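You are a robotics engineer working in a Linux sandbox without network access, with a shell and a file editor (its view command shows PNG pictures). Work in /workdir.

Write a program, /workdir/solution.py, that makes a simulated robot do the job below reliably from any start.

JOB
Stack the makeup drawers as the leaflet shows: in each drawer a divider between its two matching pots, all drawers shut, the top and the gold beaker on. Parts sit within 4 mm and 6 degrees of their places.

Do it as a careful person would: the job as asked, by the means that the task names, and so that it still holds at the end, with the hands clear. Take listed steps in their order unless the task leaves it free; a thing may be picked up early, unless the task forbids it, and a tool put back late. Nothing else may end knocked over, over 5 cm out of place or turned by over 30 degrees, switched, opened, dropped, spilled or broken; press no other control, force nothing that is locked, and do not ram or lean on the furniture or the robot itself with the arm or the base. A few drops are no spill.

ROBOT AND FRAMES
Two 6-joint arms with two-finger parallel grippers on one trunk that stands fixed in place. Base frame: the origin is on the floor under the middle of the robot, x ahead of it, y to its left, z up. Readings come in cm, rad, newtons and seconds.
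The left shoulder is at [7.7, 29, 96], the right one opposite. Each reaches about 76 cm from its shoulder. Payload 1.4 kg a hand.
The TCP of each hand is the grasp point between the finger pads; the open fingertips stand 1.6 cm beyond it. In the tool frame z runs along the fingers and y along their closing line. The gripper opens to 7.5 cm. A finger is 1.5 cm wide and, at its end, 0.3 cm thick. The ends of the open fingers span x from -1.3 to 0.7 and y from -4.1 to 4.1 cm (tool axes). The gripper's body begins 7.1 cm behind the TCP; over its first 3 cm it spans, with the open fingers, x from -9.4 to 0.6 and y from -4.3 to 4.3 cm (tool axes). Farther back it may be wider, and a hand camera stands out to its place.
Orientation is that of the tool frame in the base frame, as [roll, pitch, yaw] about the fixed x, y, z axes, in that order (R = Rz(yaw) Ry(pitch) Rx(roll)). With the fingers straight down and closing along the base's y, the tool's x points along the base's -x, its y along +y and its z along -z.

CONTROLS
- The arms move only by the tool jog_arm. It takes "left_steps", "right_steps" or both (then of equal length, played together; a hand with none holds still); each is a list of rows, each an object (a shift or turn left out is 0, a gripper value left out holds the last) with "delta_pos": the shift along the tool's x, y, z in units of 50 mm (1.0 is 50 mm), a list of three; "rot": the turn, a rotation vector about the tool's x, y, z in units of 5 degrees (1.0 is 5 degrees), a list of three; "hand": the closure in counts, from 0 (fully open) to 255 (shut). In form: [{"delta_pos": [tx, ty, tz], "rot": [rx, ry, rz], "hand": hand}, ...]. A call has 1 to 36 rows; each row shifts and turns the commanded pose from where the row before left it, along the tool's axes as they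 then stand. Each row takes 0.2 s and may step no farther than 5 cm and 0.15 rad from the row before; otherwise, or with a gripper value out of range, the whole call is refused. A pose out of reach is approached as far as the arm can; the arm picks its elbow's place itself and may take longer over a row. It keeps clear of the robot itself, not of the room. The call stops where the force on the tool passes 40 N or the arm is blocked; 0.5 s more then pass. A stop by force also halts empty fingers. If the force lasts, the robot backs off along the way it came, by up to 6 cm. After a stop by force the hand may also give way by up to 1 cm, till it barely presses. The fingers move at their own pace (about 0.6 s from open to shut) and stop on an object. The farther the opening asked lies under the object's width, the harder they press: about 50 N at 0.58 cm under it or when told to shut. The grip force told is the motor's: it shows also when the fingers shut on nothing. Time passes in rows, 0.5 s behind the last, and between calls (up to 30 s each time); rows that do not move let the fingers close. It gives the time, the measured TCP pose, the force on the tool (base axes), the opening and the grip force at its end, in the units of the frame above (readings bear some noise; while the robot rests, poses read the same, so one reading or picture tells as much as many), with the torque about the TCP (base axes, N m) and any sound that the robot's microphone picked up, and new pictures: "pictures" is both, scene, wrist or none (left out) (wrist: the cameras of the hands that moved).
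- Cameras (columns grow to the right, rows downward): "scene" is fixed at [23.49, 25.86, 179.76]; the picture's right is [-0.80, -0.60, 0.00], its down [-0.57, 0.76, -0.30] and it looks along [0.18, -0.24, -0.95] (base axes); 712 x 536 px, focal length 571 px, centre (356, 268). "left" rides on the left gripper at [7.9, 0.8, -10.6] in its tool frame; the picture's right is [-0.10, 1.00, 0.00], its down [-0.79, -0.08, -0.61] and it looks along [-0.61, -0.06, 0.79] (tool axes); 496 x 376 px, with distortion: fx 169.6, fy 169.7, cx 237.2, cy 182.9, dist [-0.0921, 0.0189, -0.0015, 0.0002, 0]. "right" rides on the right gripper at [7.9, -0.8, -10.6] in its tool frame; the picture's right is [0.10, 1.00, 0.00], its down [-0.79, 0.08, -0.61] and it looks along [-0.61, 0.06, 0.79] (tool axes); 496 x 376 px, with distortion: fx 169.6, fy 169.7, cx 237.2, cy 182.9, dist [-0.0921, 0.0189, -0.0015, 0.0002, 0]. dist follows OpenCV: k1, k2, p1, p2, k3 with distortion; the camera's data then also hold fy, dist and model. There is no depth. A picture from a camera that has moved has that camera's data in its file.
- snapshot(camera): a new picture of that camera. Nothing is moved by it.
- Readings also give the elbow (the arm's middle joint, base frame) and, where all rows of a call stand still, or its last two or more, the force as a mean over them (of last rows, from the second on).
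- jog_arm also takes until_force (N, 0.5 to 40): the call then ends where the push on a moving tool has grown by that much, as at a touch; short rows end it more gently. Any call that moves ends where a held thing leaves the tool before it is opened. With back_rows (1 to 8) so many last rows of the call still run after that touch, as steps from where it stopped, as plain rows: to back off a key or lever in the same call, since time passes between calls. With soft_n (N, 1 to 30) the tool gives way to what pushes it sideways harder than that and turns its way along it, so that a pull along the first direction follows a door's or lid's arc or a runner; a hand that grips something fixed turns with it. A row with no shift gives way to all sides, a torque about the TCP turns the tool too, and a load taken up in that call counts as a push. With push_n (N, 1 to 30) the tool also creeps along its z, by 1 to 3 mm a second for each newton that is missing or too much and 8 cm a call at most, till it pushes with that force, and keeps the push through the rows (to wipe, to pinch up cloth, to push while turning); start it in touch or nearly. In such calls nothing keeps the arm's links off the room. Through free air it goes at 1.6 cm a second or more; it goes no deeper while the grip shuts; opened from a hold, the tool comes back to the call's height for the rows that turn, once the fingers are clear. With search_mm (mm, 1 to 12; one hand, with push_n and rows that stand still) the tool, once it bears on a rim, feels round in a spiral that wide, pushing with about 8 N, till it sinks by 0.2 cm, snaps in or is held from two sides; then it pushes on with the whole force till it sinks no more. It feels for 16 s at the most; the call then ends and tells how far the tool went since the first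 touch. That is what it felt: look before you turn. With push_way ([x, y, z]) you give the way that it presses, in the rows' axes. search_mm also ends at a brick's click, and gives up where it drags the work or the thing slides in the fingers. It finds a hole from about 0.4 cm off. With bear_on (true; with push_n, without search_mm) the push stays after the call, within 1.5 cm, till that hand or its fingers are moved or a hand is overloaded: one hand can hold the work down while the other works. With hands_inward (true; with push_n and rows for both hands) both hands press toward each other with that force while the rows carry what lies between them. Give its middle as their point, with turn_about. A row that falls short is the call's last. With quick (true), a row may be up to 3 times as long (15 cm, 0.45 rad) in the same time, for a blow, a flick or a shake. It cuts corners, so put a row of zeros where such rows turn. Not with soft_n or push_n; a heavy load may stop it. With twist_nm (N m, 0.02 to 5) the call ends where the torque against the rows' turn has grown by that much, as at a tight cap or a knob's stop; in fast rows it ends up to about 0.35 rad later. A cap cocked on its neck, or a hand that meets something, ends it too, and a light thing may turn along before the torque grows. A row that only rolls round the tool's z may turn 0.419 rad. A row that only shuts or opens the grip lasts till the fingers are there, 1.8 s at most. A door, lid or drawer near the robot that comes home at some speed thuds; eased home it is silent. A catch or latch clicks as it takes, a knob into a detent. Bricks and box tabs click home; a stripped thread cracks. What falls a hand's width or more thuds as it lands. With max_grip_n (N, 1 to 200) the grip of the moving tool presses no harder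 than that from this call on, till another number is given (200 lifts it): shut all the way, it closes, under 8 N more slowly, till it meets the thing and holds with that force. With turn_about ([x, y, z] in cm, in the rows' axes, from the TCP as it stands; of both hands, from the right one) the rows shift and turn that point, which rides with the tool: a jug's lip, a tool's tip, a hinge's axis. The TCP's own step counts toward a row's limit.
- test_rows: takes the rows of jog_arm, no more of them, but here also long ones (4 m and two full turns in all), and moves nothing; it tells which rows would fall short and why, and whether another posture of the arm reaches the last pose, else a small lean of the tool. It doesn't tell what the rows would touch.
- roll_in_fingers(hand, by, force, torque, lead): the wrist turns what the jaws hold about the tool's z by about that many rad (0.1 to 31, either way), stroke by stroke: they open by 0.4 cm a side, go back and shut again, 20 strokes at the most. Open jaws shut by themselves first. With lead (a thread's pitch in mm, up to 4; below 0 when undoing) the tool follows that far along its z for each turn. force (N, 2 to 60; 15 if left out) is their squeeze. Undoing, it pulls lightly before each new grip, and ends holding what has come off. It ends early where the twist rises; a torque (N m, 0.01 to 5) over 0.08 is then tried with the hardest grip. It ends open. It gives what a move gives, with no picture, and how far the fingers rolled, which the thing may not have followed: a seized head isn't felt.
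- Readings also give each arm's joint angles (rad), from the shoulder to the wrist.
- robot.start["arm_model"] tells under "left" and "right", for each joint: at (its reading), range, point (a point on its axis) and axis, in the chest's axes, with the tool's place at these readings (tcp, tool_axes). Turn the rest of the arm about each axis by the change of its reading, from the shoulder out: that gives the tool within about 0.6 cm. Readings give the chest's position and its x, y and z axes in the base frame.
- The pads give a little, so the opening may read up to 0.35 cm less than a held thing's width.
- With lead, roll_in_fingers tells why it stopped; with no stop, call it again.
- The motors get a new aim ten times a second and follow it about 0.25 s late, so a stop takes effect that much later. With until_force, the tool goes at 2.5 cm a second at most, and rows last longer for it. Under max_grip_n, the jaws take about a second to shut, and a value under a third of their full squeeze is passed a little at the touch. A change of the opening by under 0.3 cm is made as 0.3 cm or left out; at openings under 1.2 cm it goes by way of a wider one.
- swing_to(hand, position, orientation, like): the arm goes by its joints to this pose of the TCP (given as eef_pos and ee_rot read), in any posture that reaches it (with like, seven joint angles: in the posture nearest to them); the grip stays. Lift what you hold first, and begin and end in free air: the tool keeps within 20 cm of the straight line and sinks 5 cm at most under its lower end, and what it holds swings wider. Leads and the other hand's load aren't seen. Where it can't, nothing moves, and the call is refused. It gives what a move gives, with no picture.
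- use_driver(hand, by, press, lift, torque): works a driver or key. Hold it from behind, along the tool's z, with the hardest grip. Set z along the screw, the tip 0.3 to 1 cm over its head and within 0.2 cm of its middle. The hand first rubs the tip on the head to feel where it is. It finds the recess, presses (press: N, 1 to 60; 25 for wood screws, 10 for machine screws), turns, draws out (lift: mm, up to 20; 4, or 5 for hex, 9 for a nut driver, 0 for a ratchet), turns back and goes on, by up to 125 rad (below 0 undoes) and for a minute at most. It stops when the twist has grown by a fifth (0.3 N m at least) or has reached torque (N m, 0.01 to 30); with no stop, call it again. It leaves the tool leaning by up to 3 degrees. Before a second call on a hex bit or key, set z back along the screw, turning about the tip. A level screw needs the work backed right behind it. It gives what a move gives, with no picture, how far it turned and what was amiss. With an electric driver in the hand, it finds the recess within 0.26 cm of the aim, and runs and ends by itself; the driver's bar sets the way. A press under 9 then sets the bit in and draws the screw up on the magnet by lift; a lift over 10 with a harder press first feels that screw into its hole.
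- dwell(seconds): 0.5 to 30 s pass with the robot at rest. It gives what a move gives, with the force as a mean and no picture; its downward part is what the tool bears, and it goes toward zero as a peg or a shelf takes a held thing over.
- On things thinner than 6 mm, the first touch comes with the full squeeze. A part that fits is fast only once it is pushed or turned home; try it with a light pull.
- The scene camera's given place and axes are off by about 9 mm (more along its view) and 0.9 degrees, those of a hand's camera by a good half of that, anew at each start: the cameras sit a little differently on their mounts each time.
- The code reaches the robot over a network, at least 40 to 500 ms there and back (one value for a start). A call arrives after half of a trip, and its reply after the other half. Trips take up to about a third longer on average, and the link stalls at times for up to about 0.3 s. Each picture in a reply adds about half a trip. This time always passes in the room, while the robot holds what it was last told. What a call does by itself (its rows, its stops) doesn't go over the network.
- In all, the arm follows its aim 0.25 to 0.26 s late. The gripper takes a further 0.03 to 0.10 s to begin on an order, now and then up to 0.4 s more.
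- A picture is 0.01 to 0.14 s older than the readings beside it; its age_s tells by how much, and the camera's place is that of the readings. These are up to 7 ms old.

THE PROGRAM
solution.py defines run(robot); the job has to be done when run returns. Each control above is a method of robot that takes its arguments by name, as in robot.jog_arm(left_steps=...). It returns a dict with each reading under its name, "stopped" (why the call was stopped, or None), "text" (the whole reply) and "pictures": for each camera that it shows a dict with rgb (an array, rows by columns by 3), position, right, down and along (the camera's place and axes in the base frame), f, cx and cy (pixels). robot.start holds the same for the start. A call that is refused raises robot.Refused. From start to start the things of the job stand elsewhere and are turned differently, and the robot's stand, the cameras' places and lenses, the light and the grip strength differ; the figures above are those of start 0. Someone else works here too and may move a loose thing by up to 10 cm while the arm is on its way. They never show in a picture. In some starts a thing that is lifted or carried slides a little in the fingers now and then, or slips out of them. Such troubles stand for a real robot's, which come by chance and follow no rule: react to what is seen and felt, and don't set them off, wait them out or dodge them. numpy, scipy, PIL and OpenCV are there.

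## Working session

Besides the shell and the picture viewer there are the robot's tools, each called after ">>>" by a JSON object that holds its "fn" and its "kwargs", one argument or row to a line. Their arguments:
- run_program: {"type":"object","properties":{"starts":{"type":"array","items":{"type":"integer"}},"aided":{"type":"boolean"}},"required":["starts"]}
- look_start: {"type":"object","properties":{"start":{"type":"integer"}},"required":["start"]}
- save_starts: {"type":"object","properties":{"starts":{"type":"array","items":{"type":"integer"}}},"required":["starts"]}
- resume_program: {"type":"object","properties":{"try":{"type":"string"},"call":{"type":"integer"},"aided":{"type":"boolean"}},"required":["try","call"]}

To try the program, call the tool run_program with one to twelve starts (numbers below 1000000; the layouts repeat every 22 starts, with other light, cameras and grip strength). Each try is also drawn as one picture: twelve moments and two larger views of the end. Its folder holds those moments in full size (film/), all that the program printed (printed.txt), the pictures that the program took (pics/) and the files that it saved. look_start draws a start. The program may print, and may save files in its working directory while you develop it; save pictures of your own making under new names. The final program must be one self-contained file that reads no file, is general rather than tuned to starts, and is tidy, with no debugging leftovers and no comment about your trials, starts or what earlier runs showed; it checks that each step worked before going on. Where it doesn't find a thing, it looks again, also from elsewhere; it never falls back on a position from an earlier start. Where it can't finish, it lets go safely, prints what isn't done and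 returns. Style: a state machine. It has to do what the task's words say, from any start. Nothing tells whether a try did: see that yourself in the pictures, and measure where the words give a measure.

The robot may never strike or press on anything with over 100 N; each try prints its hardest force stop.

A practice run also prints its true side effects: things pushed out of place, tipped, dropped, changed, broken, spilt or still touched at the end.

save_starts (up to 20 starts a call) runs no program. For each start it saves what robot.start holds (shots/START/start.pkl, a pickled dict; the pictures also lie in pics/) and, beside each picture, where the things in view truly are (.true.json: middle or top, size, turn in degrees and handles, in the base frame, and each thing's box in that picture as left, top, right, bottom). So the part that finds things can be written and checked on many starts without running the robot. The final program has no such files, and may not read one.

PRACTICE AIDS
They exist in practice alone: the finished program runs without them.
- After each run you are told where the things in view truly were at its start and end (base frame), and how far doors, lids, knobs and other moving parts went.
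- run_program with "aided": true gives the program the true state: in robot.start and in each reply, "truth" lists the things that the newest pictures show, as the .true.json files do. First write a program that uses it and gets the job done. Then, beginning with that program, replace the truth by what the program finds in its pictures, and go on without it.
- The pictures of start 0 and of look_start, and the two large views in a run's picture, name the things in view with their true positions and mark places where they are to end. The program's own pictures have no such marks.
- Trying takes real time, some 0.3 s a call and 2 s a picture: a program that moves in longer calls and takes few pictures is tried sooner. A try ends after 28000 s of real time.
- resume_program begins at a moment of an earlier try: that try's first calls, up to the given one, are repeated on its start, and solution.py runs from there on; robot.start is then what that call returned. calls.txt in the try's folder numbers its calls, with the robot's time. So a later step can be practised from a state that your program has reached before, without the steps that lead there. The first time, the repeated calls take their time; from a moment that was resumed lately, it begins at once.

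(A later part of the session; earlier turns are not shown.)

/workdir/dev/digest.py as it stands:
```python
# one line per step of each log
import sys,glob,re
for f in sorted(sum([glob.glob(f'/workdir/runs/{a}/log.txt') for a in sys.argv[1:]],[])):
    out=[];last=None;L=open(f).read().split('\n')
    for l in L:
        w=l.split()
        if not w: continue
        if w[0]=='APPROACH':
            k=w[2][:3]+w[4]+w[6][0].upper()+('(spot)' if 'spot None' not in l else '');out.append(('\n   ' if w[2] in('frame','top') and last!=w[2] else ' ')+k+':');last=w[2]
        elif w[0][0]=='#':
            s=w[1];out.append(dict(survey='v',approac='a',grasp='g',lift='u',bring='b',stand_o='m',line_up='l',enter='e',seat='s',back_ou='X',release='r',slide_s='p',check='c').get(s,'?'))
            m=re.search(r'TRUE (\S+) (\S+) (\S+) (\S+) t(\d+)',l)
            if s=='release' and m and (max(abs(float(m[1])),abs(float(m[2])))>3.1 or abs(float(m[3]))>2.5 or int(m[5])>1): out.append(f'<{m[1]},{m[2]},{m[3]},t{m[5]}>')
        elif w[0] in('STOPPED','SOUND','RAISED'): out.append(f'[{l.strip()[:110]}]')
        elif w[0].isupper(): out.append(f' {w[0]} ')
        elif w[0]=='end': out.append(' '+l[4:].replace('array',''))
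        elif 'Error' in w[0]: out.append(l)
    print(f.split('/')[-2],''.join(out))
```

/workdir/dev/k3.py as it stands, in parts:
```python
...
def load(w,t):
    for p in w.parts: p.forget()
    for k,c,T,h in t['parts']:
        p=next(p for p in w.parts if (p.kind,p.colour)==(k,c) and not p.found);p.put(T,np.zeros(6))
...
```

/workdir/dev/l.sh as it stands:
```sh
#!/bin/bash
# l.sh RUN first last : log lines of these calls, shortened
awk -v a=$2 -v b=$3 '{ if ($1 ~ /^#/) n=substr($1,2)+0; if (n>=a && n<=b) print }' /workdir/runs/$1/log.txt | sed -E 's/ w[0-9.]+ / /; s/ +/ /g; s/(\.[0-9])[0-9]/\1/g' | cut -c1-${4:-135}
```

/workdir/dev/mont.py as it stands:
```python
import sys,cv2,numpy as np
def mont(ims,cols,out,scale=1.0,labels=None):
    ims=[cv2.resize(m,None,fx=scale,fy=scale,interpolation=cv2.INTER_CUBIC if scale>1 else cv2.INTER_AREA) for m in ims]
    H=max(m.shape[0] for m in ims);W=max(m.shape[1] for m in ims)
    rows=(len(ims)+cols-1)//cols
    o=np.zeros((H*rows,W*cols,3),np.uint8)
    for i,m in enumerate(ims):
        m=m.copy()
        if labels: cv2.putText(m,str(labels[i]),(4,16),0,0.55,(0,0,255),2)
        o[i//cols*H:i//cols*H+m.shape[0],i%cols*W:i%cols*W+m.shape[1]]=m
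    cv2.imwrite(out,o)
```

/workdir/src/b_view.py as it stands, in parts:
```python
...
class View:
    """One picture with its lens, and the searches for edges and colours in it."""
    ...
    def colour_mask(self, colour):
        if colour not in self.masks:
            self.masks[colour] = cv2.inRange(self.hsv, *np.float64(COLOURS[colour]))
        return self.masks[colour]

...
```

>>> {"fn": "run_program", "kwargs": {
  "starts": [111,119,120,126,127,128,130,131,132,135],
  "aided": true
}}

```text
start 111: the program ran to its end; ended at 816 s after 243 calls; force stops 0; side effects: none; picture: runs/015_start111/film.png
truly, at the start (base frame, cm): drawer tower base middle [59.4, -3.7, 78.1], turned -76.0 degrees; makeup drawer middle [50.0, 33.2, 76.6], turned -89.0 degrees; drawer divider middle [55.5, -19.2, 76.7], turned -89.0 degrees; face balm pot middle [39.5, -18.6, 76.1], turned -89.0 degrees; face balm pot middle [46.7, -25.4, 76.1], turned -89.0 degrees; stacking frame middle [63.7, 16.0, 77.5], turned -89.0 degrees; makeup drawer middle [52.8, 16.2, 76.6], turned -81.0 degrees; drawer divider middle [55.6, -23.2, 76.7], turned -89.0 degrees; eye shadow pot middle [39.8, -32.6, 76.1], turned -89.0 degrees; eye shadow pot middle [46.5, -18.4, 76.1], turned -89.0 degrees; stacking frame middle [32.8, 11.3, 77.4], turned 121.0 degrees; makeup drawer middle [38.2, 32.9, 76.6], turned -89.0 degrees; drawer divider middle [55.7, -27.2, 76.7], turned -89.0 degrees; lip balm pot middle [39.7, -25.6, 76.1], turned -89.0 degrees; lip balm pot middle [46.8, -32.4, 76.1], turned -89.0 degrees; tower top middle [63.3, 33.5, 76.7], turned -89.0 degrees
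truly, at the end (base frame, cm): drawer tower base middle [41.9, -6.0, 78.1], turned -89.0 degrees; makeup drawer middle [40.7, -6.1, 78.3], turned -89.0 degrees; drawer divider middle [41.4, -6.0, 78.4], turned -89.0 degrees; stacking frame middle [42.0, -5.9, 87.9], turned -90.0 degrees; makeup drawer middle [40.8, -6.0, 82.9], turned -90.0 degrees; drawer divider middle [41.7, -5.8, 87.6], turned -90.0 degrees; eye shadow pot middle [41.7, -3.2, 82.8], turned 11.0 degrees; eye shadow pot middle [41.7, -9.0, 82.8], turned 53.0 degrees; stacking frame middle [41.9, -6.0, 83.3], turned -90.0 degrees; makeup drawer middle [40.9, -5.9, 87.5], turned -90.0 degrees; drawer divider middle [41.6, -6.0, 83.0], turned -90.0 degrees; lip balm pot middle [41.6, -3.0, 87.4], turned -11.0 degrees; lip balm pot middle [41.6, -8.8, 87.4], turned 12.0 degrees; tower top middle [42.0, -6.0, 91.7], turned -90.0 degrees; brush beaker middle [42.0, -2.7, 93.9], turned -62.0 degrees; divider holder middle [55.6, -23.2, 75.4], turned -89.0 degrees

start 119: the program ran to its end; ended at 871 s after 257 calls; force stops 0; side effects: none; picture: runs/015_start119/film.png
truly, at the start (base frame, cm): drawer tower base middle [59.1, -3.7, 78.1], turned -125.0 degrees; makeup drawer middle [51.7, 35.8, 76.6], turned -90.0 degrees; drawer divider middle [55.7, -16.7, 76.7], turned -90.0 degrees; face balm pot middle [39.7, -15.6, 76.1], turned -90.0 degrees; face balm pot middle [46.7, -22.7, 76.1], turned -90.0 degrees; stacking frame middle [64.9, 18.2, 77.5], turned -90.0 degrees; makeup drawer middle [52.4, 18.3, 76.6], turned -90.0 degrees; drawer divider middle [55.7, -20.7, 76.7], turned -90.0 degrees; eye shadow pot middle [39.6, -29.6, 76.1], turned -90.0 degrees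; eye shadow pot middle [48.5, -16.9, 76.1], turned 1.0 degrees; stacking frame middle [33.8, 14.0, 77.3], turned -91.0 degrees; makeup drawer middle [39.9, 35.9, 76.6], turned -90.0 degrees; drawer divider middle [55.7, -24.7, 76.7], turned -90.0 degrees; lip balm pot middle [41.3, -21.4, 76.1], turned -169.0 degrees; lip balm pot middle [46.6, -29.7, 76.1], turned -90.0 degrees; tower top middle [65.0, 35.7, 76.7], turned -90.0 degrees
truly, at the end (base frame, cm): drawer tower base middle [46.9, -1.2, 78.1], turned -105.0 degrees; makeup drawer middle [45.9, -0.9, 78.3], turned -105.0 degrees; stacking frame middle [47.0, -1.1, 87.9], turned -106.0 degrees; makeup drawer middle [46.0, -0.9, 82.9], turned -105.0 degrees; drawer divider middle [46.8, -1.1, 83.0], turned -105.0 degrees; stacking frame middle [47.0, -1.2, 83.3], turned -105.0 degrees; makeup drawer middle [45.9, -0.8, 87.5], turned -105.0 degrees; drawer divider middle [46.7, -1.0, 78.4], turned -105.0 degrees; tower top middle [47.1, -1.1, 91.7], turned -106.0 degrees; brush beaker middle [48.0, 2.1, 93.9], turned -67.0 degrees; divider holder middle [55.7, -20.8, 75.4], turned -90.0 degrees

start 120: the program ran to its end; ended at 1252 s after 331 calls; force stops 1, the hardest at 40 N; side effects: tower drawer on the floor; picture: runs/015_start120/film.png
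truly, at the start (base frame, cm): drawer tower base middle [50.9, -14.5, 78.1], turned 87.0 degrees; makeup drawer middle [50.3, 24.6, 76.6], turned -89.0 degrees; drawer divider middle [55.4, -27.8, 76.7], turned -89.0 degrees; face balm pot middle [39.6, -25.2, 76.1], turned -143.0 degrees; face balm pot middle [46.4, -33.9, 76.1], turned -89.0 degrees; stacking frame middle [65.0, 7.6, 77.5], turned 112.0 degrees; makeup drawer middle [51.4, 7.1, 76.6], turned -89.0 degrees; drawer divider middle [55.4, -31.8, 76.7], turned -89.0 degrees; eye shadow pot middle [39.5, -41.0, 76.1], turned -89.0 degrees; eye shadow pot middle [46.3, -26.9, 76.1], turned -89.0 degrees; stacking frame middle [34.3, 9.8, 77.5], turned -16.0 degrees; makeup drawer middle [38.4, 22.5, 76.6], turned -180.0 degrees; drawer divider middle [55.5, -35.8, 76.7], turned -89.0 degrees; lip balm pot middle [39.4, -34.0, 76.1], turned -89.0 degrees; lip balm pot middle [46.5, -40.9, 76.1], turned -89.0 degrees; tower top middle [63.6, 24.8, 76.7], turned -89.0 degrees
truly, at the end (base frame, cm): drawer tower base middle [44.3, -11.4, 78.1], turned -164.0 degrees; makeup drawer middle [43.9, -10.3, 78.3], turned -164.0 degrees; drawer divider middle [55.4, -27.8, 76.7], turned -89.0 degrees; stacking frame middle [44.3, -11.3, 87.9], turned -163.0 degrees; makeup drawer middle [44.0, -10.3, 82.9], turned -164.0 degrees; stacking frame middle [44.3, -11.3, 83.3], turned -164.0 degrees; makeup drawer middle [37.4, 27.0, 1.8], turned -41.0 degrees; lip balm pot middle [39.5, -34.0, 76.1], turned -89.0 degrees; lip balm pot middle [46.5, -40.9, 76.1], turned -89.0 degrees; tower top middle [63.6, 24.8, 76.7], turned -89.0 degrees; brush beaker middle [43.2, -48.5, 78.3], turned -89.0 degrees; divider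 holder middle [55.4, -31.8, 75.4], turned -89.0 degrees; red t-shirt middle [60.3, 46.4, 78.4], its own corners (two of the hem, then the upper outer ends) [[61.0, 37.0, 74.3], [58.4, 47.4, 74.2], [73.1, 38.3, 75.2], [54.3, 39.5, 74.1]], the middle of its top edge [63.4, 57.4, 74.5], 12% lying open; green felt board middle [51.6, -11.9, 74.4], turned -89.0 degrees
Not done: pink drawer at 11 cm

start 126: the program ran to its end; ended at 694 s after 133 calls; force stops 0; side effects: none; picture: runs/015_start126/film.png
truly, at the start (base frame, cm): drawer tower base middle [56.1, -3.3, 78.1], turned 59.0 degrees; makeup drawer middle [47.4, 35.9, 76.6], turned -91.0 degrees; drawer divider middle [51.2, -16.7, 76.7], turned -91.0 degrees; face balm pot middle [35.3, -15.5, 76.1], turned -91.0 degrees; face balm pot middle [42.2, -22.6, 76.1], turned -91.0 degrees; stacking frame middle [60.1, 15.4, 77.5], turned -92.0 degrees; makeup drawer middle [48.1, 18.4, 76.6], turned -91.0 degrees; drawer divider middle [51.2, -20.7, 76.7], turned -91.0 degrees; eye shadow pot middle [35.1, -29.5, 76.1], turned -91.0 degrees; eye shadow pot middle [42.3, -15.6, 76.1], turned -91.0 degrees; stacking frame middle [33.8, 16.2, 77.5], turned -40.0 degrees; makeup drawer middle [35.6, 36.0, 76.6], turned -91.0 degrees; drawer divider middle [51.2, -24.7, 76.7], turned -91.0 degrees; lip balm pot middle [35.2, -22.5, 76.1], turned -91.0 degrees; lip balm pot middle [42.1, -29.6, 76.1], turned -91.0 degrees; tower top middle [61.9, 34.9, 76.7], turned 111.0 degrees
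truly, at the end (base frame, cm): drawer tower base middle [43.7, -2.7, 78.1], turned -29.0 degrees; makeup drawer middle [47.4, 35.9, 76.6], turned -91.0 degrees; drawer divider middle [51.2, -16.7, 76.7], turned -91.0 degrees; face balm pot middle [35.3, -15.5, 76.1], turned -91.0 degrees; face balm pot middle [42.2, -22.6, 76.1], turned -91.0 degrees; stacking frame middle [60.1, 15.4, 77.5], turned -92.0 degrees; makeup drawer middle [48.1, 18.4, 76.6], turned -91.0 degrees; drawer divider middle [51.2, -20.7, 76.7], turned -91.0 degrees; eye shadow pot middle [35.1, -29.5, 76.1], turned -91.0 degrees; eye shadow pot middle [42.3, -15.6, 76.1], turned -91.0 degrees; stacking frame middle [33.8, 16.2, 77.5], turned -40.0 degrees; drawer divider middle [51.2, -24.7, 76.7], turned -91.0 degrees; lip balm pot middle [35.2, -22.5, 76.1], turned -91.0 degrees; lip balm pot middle [42.1, -29.6, 76.1], turned -91.0 degrees; tower top middle [61.9, 34.9, 76.7], turned 111.0 degrees; brush beaker middle [39.8, -36.6, 78.3], turned -3.0 degrees
Not done: yellow drawer at 2 cm

start 127: the program ran to its end; ended at 841 s after 252 calls; force stops 0; side effects: none; picture: runs/015_start127/film.png
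truly, at the start (base frame, cm): drawer tower base middle [58.7, 0.4, 78.1], turned -153.0 degrees; makeup drawer middle [50.0, 34.3, 76.6], turned -89.0 degrees; drawer divider middle [55.4, -18.1, 76.7], turned -89.0 degrees; face balm pot middle [39.4, -17.4, 76.1], turned -89.0 degrees; face balm pot middle [46.5, -24.3, 76.1], turned -89.0 degrees; stacking frame middle [63.6, 17.1, 77.5], turned -89.0 degrees; makeup drawer middle [51.1, 16.8, 76.6], turned -89.0 degrees; drawer divider middle [55.5, -22.1, 76.7], turned -89.0 degrees; eye shadow pot middle [39.7, -31.4, 76.1], turned -89.0 degrees; eye shadow pot middle [46.4, -17.3, 76.1], turned -89.0 degrees; stacking frame middle [37.4, 10.1, 77.5], turned -75.0 degrees; makeup drawer middle [38.2, 34.0, 76.6], turned -89.0 degrees; drawer divider middle [55.5, -26.1, 76.7], turned -89.0 degrees; lip balm pot middle [39.5, -24.4, 76.1], turned -89.0 degrees; lip balm pot middle [46.6, -31.3, 76.1], turned -89.0 degrees; tower top middle [63.3, 34.6, 76.7], turned -89.0 degrees
truly, at the end (base frame, cm): drawer tower base middle [44.5, -4.3, 78.1], turned -165.0 degrees; makeup drawer middle [44.2, -3.2, 78.3], turned -166.0 degrees; stacking frame middle [44.5, -4.3, 87.9], turned -165.0 degrees; makeup drawer middle [44.3, -3.3, 82.9], turned -165.0 degrees; stacking frame middle [44.5, -4.3, 83.3], turned -165.0 degrees; makeup drawer middle [44.2, -3.2, 87.5], turned -165.0 degrees; lip balm pot middle [47.1, -3.3, 87.4], turned -88.0 degrees; lip balm pot middle [41.5, -4.7, 87.4], turned -74.0 degrees; tower top middle [44.5, -4.3, 91.7], turned -165.0 degrees; brush beaker middle [47.8, -3.5, 93.9], turned -75.0 degrees; divider holder middle [55.5, -22.1, 75.4], turned -89.0 degrees

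start 128: the program ran to its end; ended at 801 s after 240 calls; force stops 0; side effects: none; picture: runs/015_start128/film.png
truly, at the start (base frame, cm): drawer tower base middle [55.5, -6.1, 78.1], turned -46.0 degrees; makeup drawer middle [46.4, 30.1, 76.6], turned -91.0 degrees; drawer divider middle [50.0, -22.5, 76.7], turned -91.0 degrees; face balm pot middle [34.0, -21.3, 76.1], turned -91.0 degrees; face balm pot middle [42.5, -29.7, 76.1], turned -159.0 degrees; stacking frame middle [59.4, 12.4, 77.5], turned -91.0 degrees; makeup drawer middle [46.9, 12.6, 76.6], turned -91.0 degrees; drawer divider middle [50.0, -26.5, 76.7], turned -91.0 degrees; eye shadow pot middle [33.9, -35.3, 76.1], turned -91.0 degrees; eye shadow pot middle [41.0, -21.4, 76.1], turned -91.0 degrees; stacking frame middle [29.7, 13.8, 77.5], turned 127.0 degrees; makeup drawer middle [34.6, 30.2, 76.6], turned -91.0 degrees; drawer divider middle [49.9, -30.5, 76.7], turned -91.0 degrees; lip balm pot middle [33.9, -28.3, 76.1], turned -91.0 degrees; lip balm pot middle [40.9, -35.4, 76.1], turned -91.0 degrees; tower top middle [59.7, 29.9, 76.7], turned -91.0 degrees
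truly, at the end (base frame, cm): drawer tower base middle [39.0, -6.6, 78.1], turned -90.0 degrees; makeup drawer middle [37.9, -6.6, 78.3], turned -90.0 degrees; drawer divider middle [38.7, -6.6, 78.4], turned -90.0 degrees; stacking frame middle [39.0, -6.7, 83.3], turned -90.0 degrees; makeup drawer middle [37.9, -6.7, 82.9], turned -90.0 degrees; drawer divider middle [38.8, -6.6, 83.0], turned -90.0 degrees; eye shadow pot middle [38.8, -3.8, 82.8], turned 16.0 degrees; eye shadow pot middle [38.8, -9.6, 82.8], turned -15.0 degrees; stacking frame middle [39.0, -6.6, 87.9], turned -90.0 degrees; makeup drawer middle [38.0, -6.7, 87.5], turned -90.0 degrees; drawer divider middle [38.8, -6.7, 87.6], turned -91.0 degrees; lip balm pot middle [38.7, -3.7, 87.4], turned -5.0 degrees; lip balm pot middle [38.8, -9.4, 87.4], turned 11.0 degrees; tower top middle [39.1, -6.7, 91.7], turned -90.0 degrees; brush beaker middle [39.1, -3.4, 93.9], turned -89.0 degrees; divider holder middle [50.0, -26.4, 75.4], turned -91.0 degrees

start 130: the program ran to its end; ended at 856 s after 258 calls; force stops 0; side effects: none; picture: runs/015_start130/film.png
truly, at the start (base frame, cm): drawer tower base middle [60.1, -1.7, 78.1], turned 51.0 degrees; makeup drawer middle [50.4, 35.5, 76.6], turned -90.0 degrees; drawer divider middle [54.8, -17.0, 76.7], turned -90.0 degrees; face balm pot middle [38.8, -16.0, 76.1], turned -90.0 degrees; face balm pot middle [47.6, -24.0, 76.1], turned -104.0 degrees; stacking frame middle [63.7, 18.1, 77.5], turned -90.0 degrees; makeup drawer middle [51.2, 18.0, 76.6], turned -90.0 degrees; drawer divider middle [54.8, -21.0, 76.7], turned -90.0 degrees; eye shadow pot middle [38.8, -30.0, 76.1], turned -90.0 degrees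; eye shadow pot middle [45.8, -16.0, 76.1], turned -90.0 degrees; stacking frame middle [38.1, 15.0, 77.5], turned 91.0 degrees; makeup drawer middle [38.6, 35.5, 76.6], turned -90.0 degrees; drawer divider middle [54.8, -25.0, 76.7], turned -90.0 degrees; lip balm pot middle [38.8, -23.0, 76.1], turned -90.0 degrees; lip balm pot middle [45.8, -30.0, 76.1], turned -90.0 degrees; tower top middle [63.7, 35.6, 76.7], turned -90.0 degrees
truly, at the end (base frame, cm): drawer tower base middle [44.7, -2.4, 78.1], turned -166.0 degrees; makeup drawer middle [44.4, -1.4, 78.3], turned -165.0 degrees; stacking frame middle [44.7, -2.4, 83.3], turned -166.0 degrees; makeup drawer middle [44.5, -1.4, 82.9], turned -165.0 degrees; stacking frame middle [44.7, -2.5, 87.9], turned -166.0 degrees; makeup drawer middle [44.4, -1.4, 87.5], turned -165.0 degrees; lip balm pot middle [47.5, -1.2, 87.4], turned -86.0 degrees; tower top middle [44.7, -2.4, 91.7], turned -166.0 degrees; brush beaker middle [47.9, -1.6, 93.9], turned -74.0 degrees; divider holder middle [54.8, -21.1, 75.4], turned -90.0 degrees

start 131: the program ran to its end; ended at 846 s after 258 calls; force stops 0; side effects: none; picture: runs/015_start131/film.png
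truly, at the start (base frame, cm): drawer tower base middle [61.4, -4.7, 78.1], turned -143.0 degrees; makeup drawer middle [50.0, 34.1, 76.6], turned -89.0 degrees; drawer divider middle [55.3, -18.3, 76.7], turned -89.0 degrees; face balm pot middle [39.3, -17.7, 76.1], turned -89.0 degrees; face balm pot middle [46.5, -24.5, 76.1], turned -89.0 degrees; stacking frame middle [63.7, 16.8, 77.5], turned -89.0 degrees; makeup drawer middle [51.4, 19.3, 76.6], turned 15.0 degrees; drawer divider middle [55.4, -22.3, 76.7], turned -89.0 degrees; eye shadow pot middle [39.6, -31.6, 76.1], turned -89.0 degrees; eye shadow pot middle [46.3, -17.5, 76.1], turned -89.0 degrees; stacking frame middle [31.9, 12.6, 77.3], turned 26.0 degrees; makeup drawer middle [38.2, 33.8, 76.6], turned -89.0 degrees; drawer divider middle [55.5, -26.3, 76.7], turned -89.0 degrees; lip balm pot middle [39.5, -24.7, 76.1], turned -89.0 degrees; lip balm pot middle [46.6, -31.5, 76.1], turned -89.0 degrees; tower top middle [63.3, 34.3, 76.7], turned -89.0 degrees
truly, at the end (base frame, cm): drawer tower base middle [42.5, -1.7, 78.1], turned -75.0 degrees; makeup drawer middle [41.4, -2.0, 78.3], turned -75.0 degrees; drawer divider middle [42.2, -1.6, 83.0], turned -75.0 degrees; face balm pot middle [41.8, 1.2, 78.2], turned 0.0 degrees; face balm pot middle [43.1, -4.5, 78.2], turned 15.0 degrees; stacking frame middle [42.5, -1.6, 83.3], turned -75.0 degrees; makeup drawer middle [41.5, -1.8, 82.9], turned -75.0 degrees; drawer divider middle [42.2, -1.8, 78.4], turned -75.0 degrees; eye shadow pot middle [41.8, 1.2, 82.8], turned 18.0 degrees; eye shadow pot middle [43.1, -4.4, 82.8], turned 2.0 degrees; stacking frame middle [42.5, -1.6, 87.9], turned -75.0 degrees; makeup drawer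 middle [41.4, -2.0, 87.5], turned -75.0 degrees; drawer divider middle [42.3, -1.8, 87.6], turned -75.0 degrees; lip balm pot middle [41.4, 1.0, 87.4], turned 15.0 degrees; lip balm pot middle [42.9, -4.6, 87.4], turned 29.0 degrees; tower top middle [42.6, -1.6, 91.7], turned -75.0 degrees

start 132: the program ran to its end; ended at 989 s after 284 calls; force stops 0; side effects: none; picture: runs/015_start132/film.png
truly, at the start (base frame, cm): drawer tower base middle [54.3, 0.4, 78.1], turned 161.0 degrees; makeup drawer middle [50.3, 34.3, 76.6], turned -91.0 degrees; drawer divider middle [53.8, -18.3, 76.7], turned -91.0 degrees; face balm pot middle [37.8, -17.0, 76.1], turned -91.0 degrees; face balm pot middle [45.8, -22.5, 76.1], turned -1.0 degrees; stacking frame middle [63.4, 16.6, 77.5], turned -91.0 degrees; makeup drawer middle [50.9, 16.8, 76.6], turned -91.0 degrees; drawer divider middle [53.7, -22.3, 76.7], turned -91.0 degrees; eye shadow pot middle [37.6, -31.0, 76.1], turned -91.0 degrees; eye shadow pot middle [44.8, -17.1, 76.1], turned -91.0 degrees; stacking frame middle [30.4, 17.6, 77.2], turned -66.0 degrees; makeup drawer middle [38.5, 34.5, 76.6], turned -91.0 degrees; drawer divider middle [53.7, -26.3, 76.7], turned -91.0 degrees; lip balm pot middle [37.7, -24.0, 76.1], turned -91.0 degrees; lip balm pot middle [44.6, -31.1, 76.1], turned -91.0 degrees; tower top middle [63.6, 34.1, 76.7], turned -91.0 degrees
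truly, at the end (base frame, cm): drawer tower base middle [40.8, -2.0, 78.1], turned -89.0 degrees; makeup drawer middle [39.6, -2.0, 78.3], turned -89.0 degrees; drawer divider middle [40.6, -2.0, 83.0], turned -88.0 degrees; stacking frame middle [40.8, -2.0, 83.3], turned -89.0 degrees; makeup drawer middle [39.8, -2.0, 82.9], turned -89.0 degrees; drawer divider middle [40.5, -1.9, 87.6], turned -87.0 degrees; eye shadow pot middle [40.9, -4.8, 82.8], turned -2.0 degrees; stacking frame middle [40.8, -1.9, 87.9], turned -88.0 degrees; makeup drawer middle [39.7, -1.9, 87.5], turned -88.0 degrees; drawer divider middle [40.5, -2.0, 78.4], turned -89.0 degrees; lip balm pot middle [40.4, 1.0, 87.4], turned -13.0 degrees; lip balm pot middle [40.8, -4.9, 87.4], turned 15.0 degrees; tower top middle [40.9, -2.0, 91.7], turned -88.0 degrees; brush beaker middle [40.8, 1.4, 93.9], turned -84.0 degrees; divider holder middle [53.7, -22.7, 75.4], turned -93.0 degrees

start 135: the program ran to its end; ended at 729 s after 226 calls; force stops 0; side effects: none; picture: runs/015_start135/film.png
truly, at the start (base frame, cm): drawer tower base middle [60.6, 17.8, 78.1], turned 160.0 degrees; makeup drawer middle [50.6, 54.3, 76.6], turned -89.0 degrees; drawer divider middle [55.4, 1.8, 76.7], turned -89.0 degrees; face balm pot middle [39.4, 2.7, 76.1], turned -89.0 degrees; face balm pot middle [46.5, -4.3, 76.1], turned -89.0 degrees; stacking frame middle [39.3, 33.9, 77.5], turned -102.0 degrees; makeup drawer middle [51.6, 36.8, 76.6], turned -89.0 degrees; drawer divider middle [55.4, -2.2, 76.7], turned -89.0 degrees; eye shadow pot middle [39.5, -11.3, 76.1], turned -89.0 degrees; eye shadow pot middle [45.7, 3.7, 76.1], turned -42.0 degrees; stacking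 frame middle [32.0, 16.9, 77.3], turned -61.0 degrees; makeup drawer middle [38.8, 54.2, 76.6], turned -89.0 degrees; drawer divider middle [55.5, -6.2, 76.7], turned -89.0 degrees; lip balm pot middle [39.5, -4.3, 76.1], turned -89.0 degrees; lip balm pot middle [46.5, -11.3, 76.1], turned -89.0 degrees; tower top middle [63.8, 50.5, 76.7], turned -91.0 degrees
truly, at the end (base frame, cm): drawer tower base middle [53.6, 17.2, 78.1], turned -134.0 degrees; makeup drawer middle [52.7, 18.0, 78.3], turned -134.0 degrees; stacking frame middle [53.6, 17.2, 83.3], turned -134.0 degrees; makeup drawer middle [52.7, 18.1, 82.9], turned -135.0 degrees; stacking frame middle [53.6, 17.2, 87.9], turned -134.0 degrees; makeup drawer middle [52.8, 17.9, 87.5], turned -134.0 degrees; lip balm pot middle [51.3, 15.3, 87.4], turned -2.0 degrees; lip balm pot middle [55.5, 19.5, 87.4], turned 0.0 degrees; tower top middle [53.7, 17.2, 91.7], turned -134.0 degrees; brush beaker middle [56.0, 19.4, 93.9], turned -75.0 degrees; green felt board middle [51.8, 17.8, 74.4], turned -89.0 degrees
```

```bash
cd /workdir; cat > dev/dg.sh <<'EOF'
#!/bin/bash
# digest without the steps that went plainly
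python /workdir/dev/digest.py "$@" | sed -E 's/ ?[a-z]{3}[0-9]+[LR]:a{2,3}g{1,2}u{1,2}b(l{1,5}es{0,5}p{0,2}r|mmr)( |$)/ /g; s/ +/ /g' | awk '/^0/{printf "\n%s",$0;next}{printf "%s",$0}' | sed -E 's/ +/ /g' | cut -c1-${W:-600}; echo
EOF
chmod +x dev/dg.sh; dev/dg.sh '015*'; python dev/stat.py '015*' | grep -v miss
```

```text
015_start111 vvvvvvvv dra6L(spot):a top15L:aag[STOPPED stopped in row 9 (left hand): the held thing left the tool; the commanded pose is now the measured one][RAISED stopped in row 9 (left hand): the held t] RECOVER FIND_DROPPED ? FINISH cpu 86 site (([42., -6.]), -90)
015_start119 vvvvvvvv fra6L:aagubleXlleXleXler fra10L:aaagubllleXlller FINISH cpu 94 site (([46.5, 0. ]), -105)
015_start120 vvvvvvvv fra6R:aagublleXleXleXller dra6L:aaagub FIND_TOWER ??l SET_ASIDE b[RAISED too far for a straight move] RECOVER ?b[RAISED too far for a straight move] RECOVER ?bmmrc FIND_AGAIN [SOUND ['heard: thud']][STOPPED stopped in row 4 (left hand): the force on the tool passed its limit at 40 N (the readings are from af][RAISED stopped in row 4 (left hand): the force] RECOVER ? dra6L:aaaaagggub FIND_TOWER ??llespr pot7R:aaggg RECOVER ? fra10L(spot):aaguubmmr fra10L:aaggubllleXllleXllleXller dra11L:a FIND_AGAIN ???????????????? FIND_AGAIN ???????????????? FIND_AGAIN ???????????????? F
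015_start126 vvvvvvvvvvvvvvvv FIND_AGAIN ?????????????? FIND_AGAIN ??????????????? FIND_AGAIN ???????????? FIND_AGAIN ?????????????? FIND_AGAIN ???????????? GIVE_UP FINISH cpu 105 site (([43.5, -4. ]), -30)
015_start127 vvvvvvvv bas0L:a FIND_AGAIN ? fra6L:aagubleXller fra10L:aagublleXller bea16R:aaagubleXlller FINISH cpu 92 site (([43.5, -4. ]), -165)
015_start128 vvvvvvvv fra6L:aagubleXllleXller fra10L:aagubleXler FINISH cpu 81 site (([39., -8.]), -90)
015_start130 vvvvvvvv fra10L:aaagubleXller pot11R:aaggg FIND_AGAIN ? top15L(spot):a FIND_AGAIN ? top15L:aagggubler FINISH cpu 105 site (([43.5, -2. ]), -165)
015_start131 vvvvvvvv pot2R:aagggublllessssssr<-1.1,4.1,0.7,t0> fra6L:aaggg RECOVER ? dra6L:a dra11L:aaaaaggubllespr FINISH cpu 88 site (([42., -2.]), -75)
015_start132 vvvvvvvvvvvvvvvv div2R:aagubleXllesr pot2R:a FIND_AGAIN ????? fra10L(spot):a pot11R:a FIND_AGAIN ???? FINISH cpu 115 site (([40.5, -2. ]), -90)
015_start135 vvvvvvvv div11L:aaagggublesr FINISH cpu 81 site (([52.5, 16. ]), -135)

beaker 8 z before [-0.9 -0.3  0.2  0.2] z after [-1.2 -0.5 -0.2 -0.1] tilt after [0.4 0.6 0.6] true xy  est-true  
divider 26 z before [-0.6  0.1  1.1  2.4] z after [-1.   0.2  1.4  2. ] tilt after [0.4 0.8 1.1] true xy [0.3 1.  1.4] est-true [-0.   0.3 -0.3] [0.5 0.8 0.8]
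drawer 27 z before [-3.6  1.1  1.4  2.3] z after [-3.6  1.1  3.4  4.2] tilt after [0.6 1.4 2.8] true xy [0.9 1.4 1.7] est-true [-0.1 -0.3  1.2] [0.8 0.5 1.4]
frame 18 z before [-0.5  0.5  1.2  1.4] z after [-1.   0.3  0.8  1.3] tilt after [0.3 0.5 1.4] true xy [0.  1.  1.4] est-true [ 0.1 -0.5  0.3] [0.5 0.6 0.5]
pot 52 z before [-0.8  0.3  1.3  2.4] z after [-0.8  0.2  0.8  1. ] tilt after [0.6 0.8 1.1] true xy [1.3 2.8 4.2] est-true [ 0.2 -0.3 -0.5] [0.7 1.2 0.5]
top 8 z before [0.3 0.6 1.1 1.2] z after [-0.5  0.4  0.5  0.6] tilt after [0.3 0.3 0.3] true xy [1.  1.4 1.4] est-true [-0.1 -0.2  0.2] [0.6 0.6 0.4]
```

```bash
cd /workdir && dev/l.sh 015_start126 1 24 110; python dev/show.py 015_start126 4 5 6 7 8 9 z1 2>&1 | tail -1
```

```text
 #4 survey r Fz-1 off-0.0 | po60 po62 po60 po57 po61 be47 po59
 #6 survey l Fz-1 off0.1 | fr12 dr54 fr49
 #8 survey r Fz-0 off-0.0 | po70 ba54 ra47 po67 di50 di50 po63 di42 be43
 #10 survey l Fz0 off0.1 | dr63 fr5 fr48
 #13 survey l Fz0 off-0.0 | dr8 dr51
 #14 survey l Fz-1 off0.1 | fr57 dr3 dr52
 #17 survey r Fz-1 off-0.1 | 
 #18 survey r Fz0 off-0.0 | po61 po64 be46 po58 po58 po54
 #19 survey r Fz-1 off-0.1 | po65 ra61 di45 di55
 #21 survey l Fz1 off-0.1 | dr53 fr58
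 #23 survey r Fz-1 off-0.1 | po59 po58 po52 po52
 #24 survey r Fz-1 off0.1 | ra33 di66 di59 di53 po65 be48
IndexError: list index out of range
```

```bash
cd /workdir && python dev/show.py 015_start126 6 10 13 14 21 z1 2>&1 | tail -1; python - <<'EOF'
import pickle,numpy as np
np.set_printoptions(precision=1,suppress=True,linewidth=200)
TR,C=pickle.load(open('/workdir/runs/015_start126/trace.pkl','rb'))
for t in TR:
    if t['n'] in (4,6,10,13,14,21,50): print(t['n'],t['eye'][:3,3],*[f"{c[0]}{k[:2]}{T[:2,3]}" for k,c,T,h in t['parts'] if k in('base','frame','drawer','top')])
EOF
```

```text
4 [ 27.3 -25.7 100.1] wba[56.  -4.7] wfr[60.4 14.1] wfr[59.3 26.9]
6 [45.3 29.3 96.7] wba[56.2 -4.6] wfr[60.5 14.2] wfr[59.6 27.2] bdr[49.3 17.2]
10 [45.6 22.1 96.5] wba[56.3 -4.5] wto[79.2 -8.8] wfr[60.6 14.3] wfr[59.8 27.4] bdr[49.5 17.3]
13 [30.7 33.9 96.8] wba[56.3 -4.5] wto[79.1 -8.8] wfr[60.6 14.3] ydr[46.2 28. ] bdr[49.4 17.3]
14 [ 35.8  20.8 100.2] wba[56.3 -4.5] wto[79.2 -8.8] wfr[60.6 14.3] wfr[34.2 15.4] ydr[46.2 28. ] bdr[49.5 17.3]
21 [21.7 37.8 96.6] wba[56.2 -4.5] wto[79.  -8.7] wfr[60.5 14.3] wfr[34.1 15.5] bdr[49.3 17.4] pdr[37.2 35.2]
50 [47.6 15.3 96.5] wba[43.7 -3.6] wto[ 76.5 -15. ] wfr[60.4 14.2] wfr[34.  15.3] ydr[48.6 29.1] bdr[49.2 17.3] pdr[37.1 35.1]
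```

View /workdir/tmp/s.png

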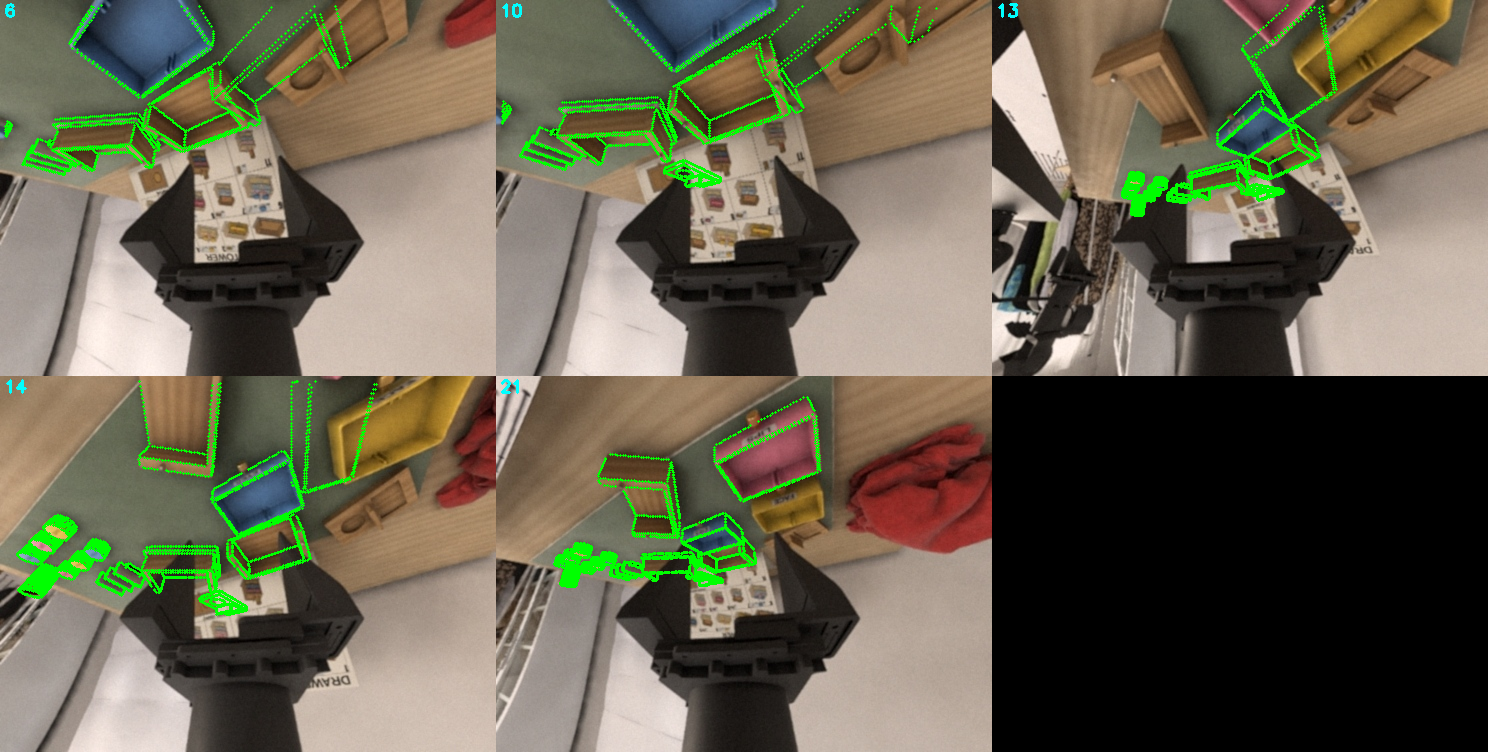

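```bash
cd /workdir && ls runs/015_start126/pics | grep scene | head -4; cat > dev/mat.py <<'EOF'
exec(open('/workdir/dev/lib.py').read())
def scene(run,i=1):
    fs=sorted(glob.glob(run+'/pics/*scene.png'));f=fs[min(i,len(fs)-1)];j=json.load(open(f[:-3]+'json'));return f,j
if __name__=='__main__':
    ims=[]
    for a in sys.argv[1:]:
        run=glob.glob('/workdir/runs/'+a)[0];f,j=scene(run,0);print(f,list(j))
        J,_,_=pickle.load(open(sorted(glob.glob(run+'/state00*'))[0],'rb')) if 0 else (0,0,0)
        im=cv2.imread(f);v=View(dict(j,rgb=im[...,::-1]));g=cv2.morphologyEx(v.colour_mask('green'),cv2.MORPH_OPEN,np.ones((5,5)))
        o=np.clip(v.image,0,255).astype(np.uint8)[...,::-1].copy();o[g>0,1]=220;ims.append(o)
    cv2.imwrite('/workdir/tmp/s.png',np.hstack(ims))
EOF
python dev/mat.py 015_start126 015_start132
```

```text
000_scene.json
000_scene.png
005_scene.json
005_scene.png
/workdir/runs/015_start126/pics/000_scene.png ['position', 'right', 'down', 'along', 'f', 'cx', 'cy', 'age_s']
/workdir/runs/015_start132/pics/000_scene.png ['position', 'right', 'down', 'along', 'f', 'cx', 'cy', 'age_s']
```

```bash
cd /workdir && wc -l src/*.py && ls runs | tail -30
```

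```text
  145 src/a_basics.py
  163 src/b_shapes.py
  165 src/b_view.py
  207 src/c_arm.py
  371 src/d_world.py
  352 src/e_plan.py
  430 src/f_job.py
 1833 total
013_start113
013_start114
013_start115
013_start116
013_start117
013_start118
013_start119
013_start120
013_start121
013_start129
014_start111
014_start115
014_start116
014_start118
014_start119
014_start120
014_start122
014_start123
014_start124
014_start125
015_start111
015_start119
015_start120
015_start126
015_start127
015_start128
015_start130
015_start131
015_start132
015_start135
```

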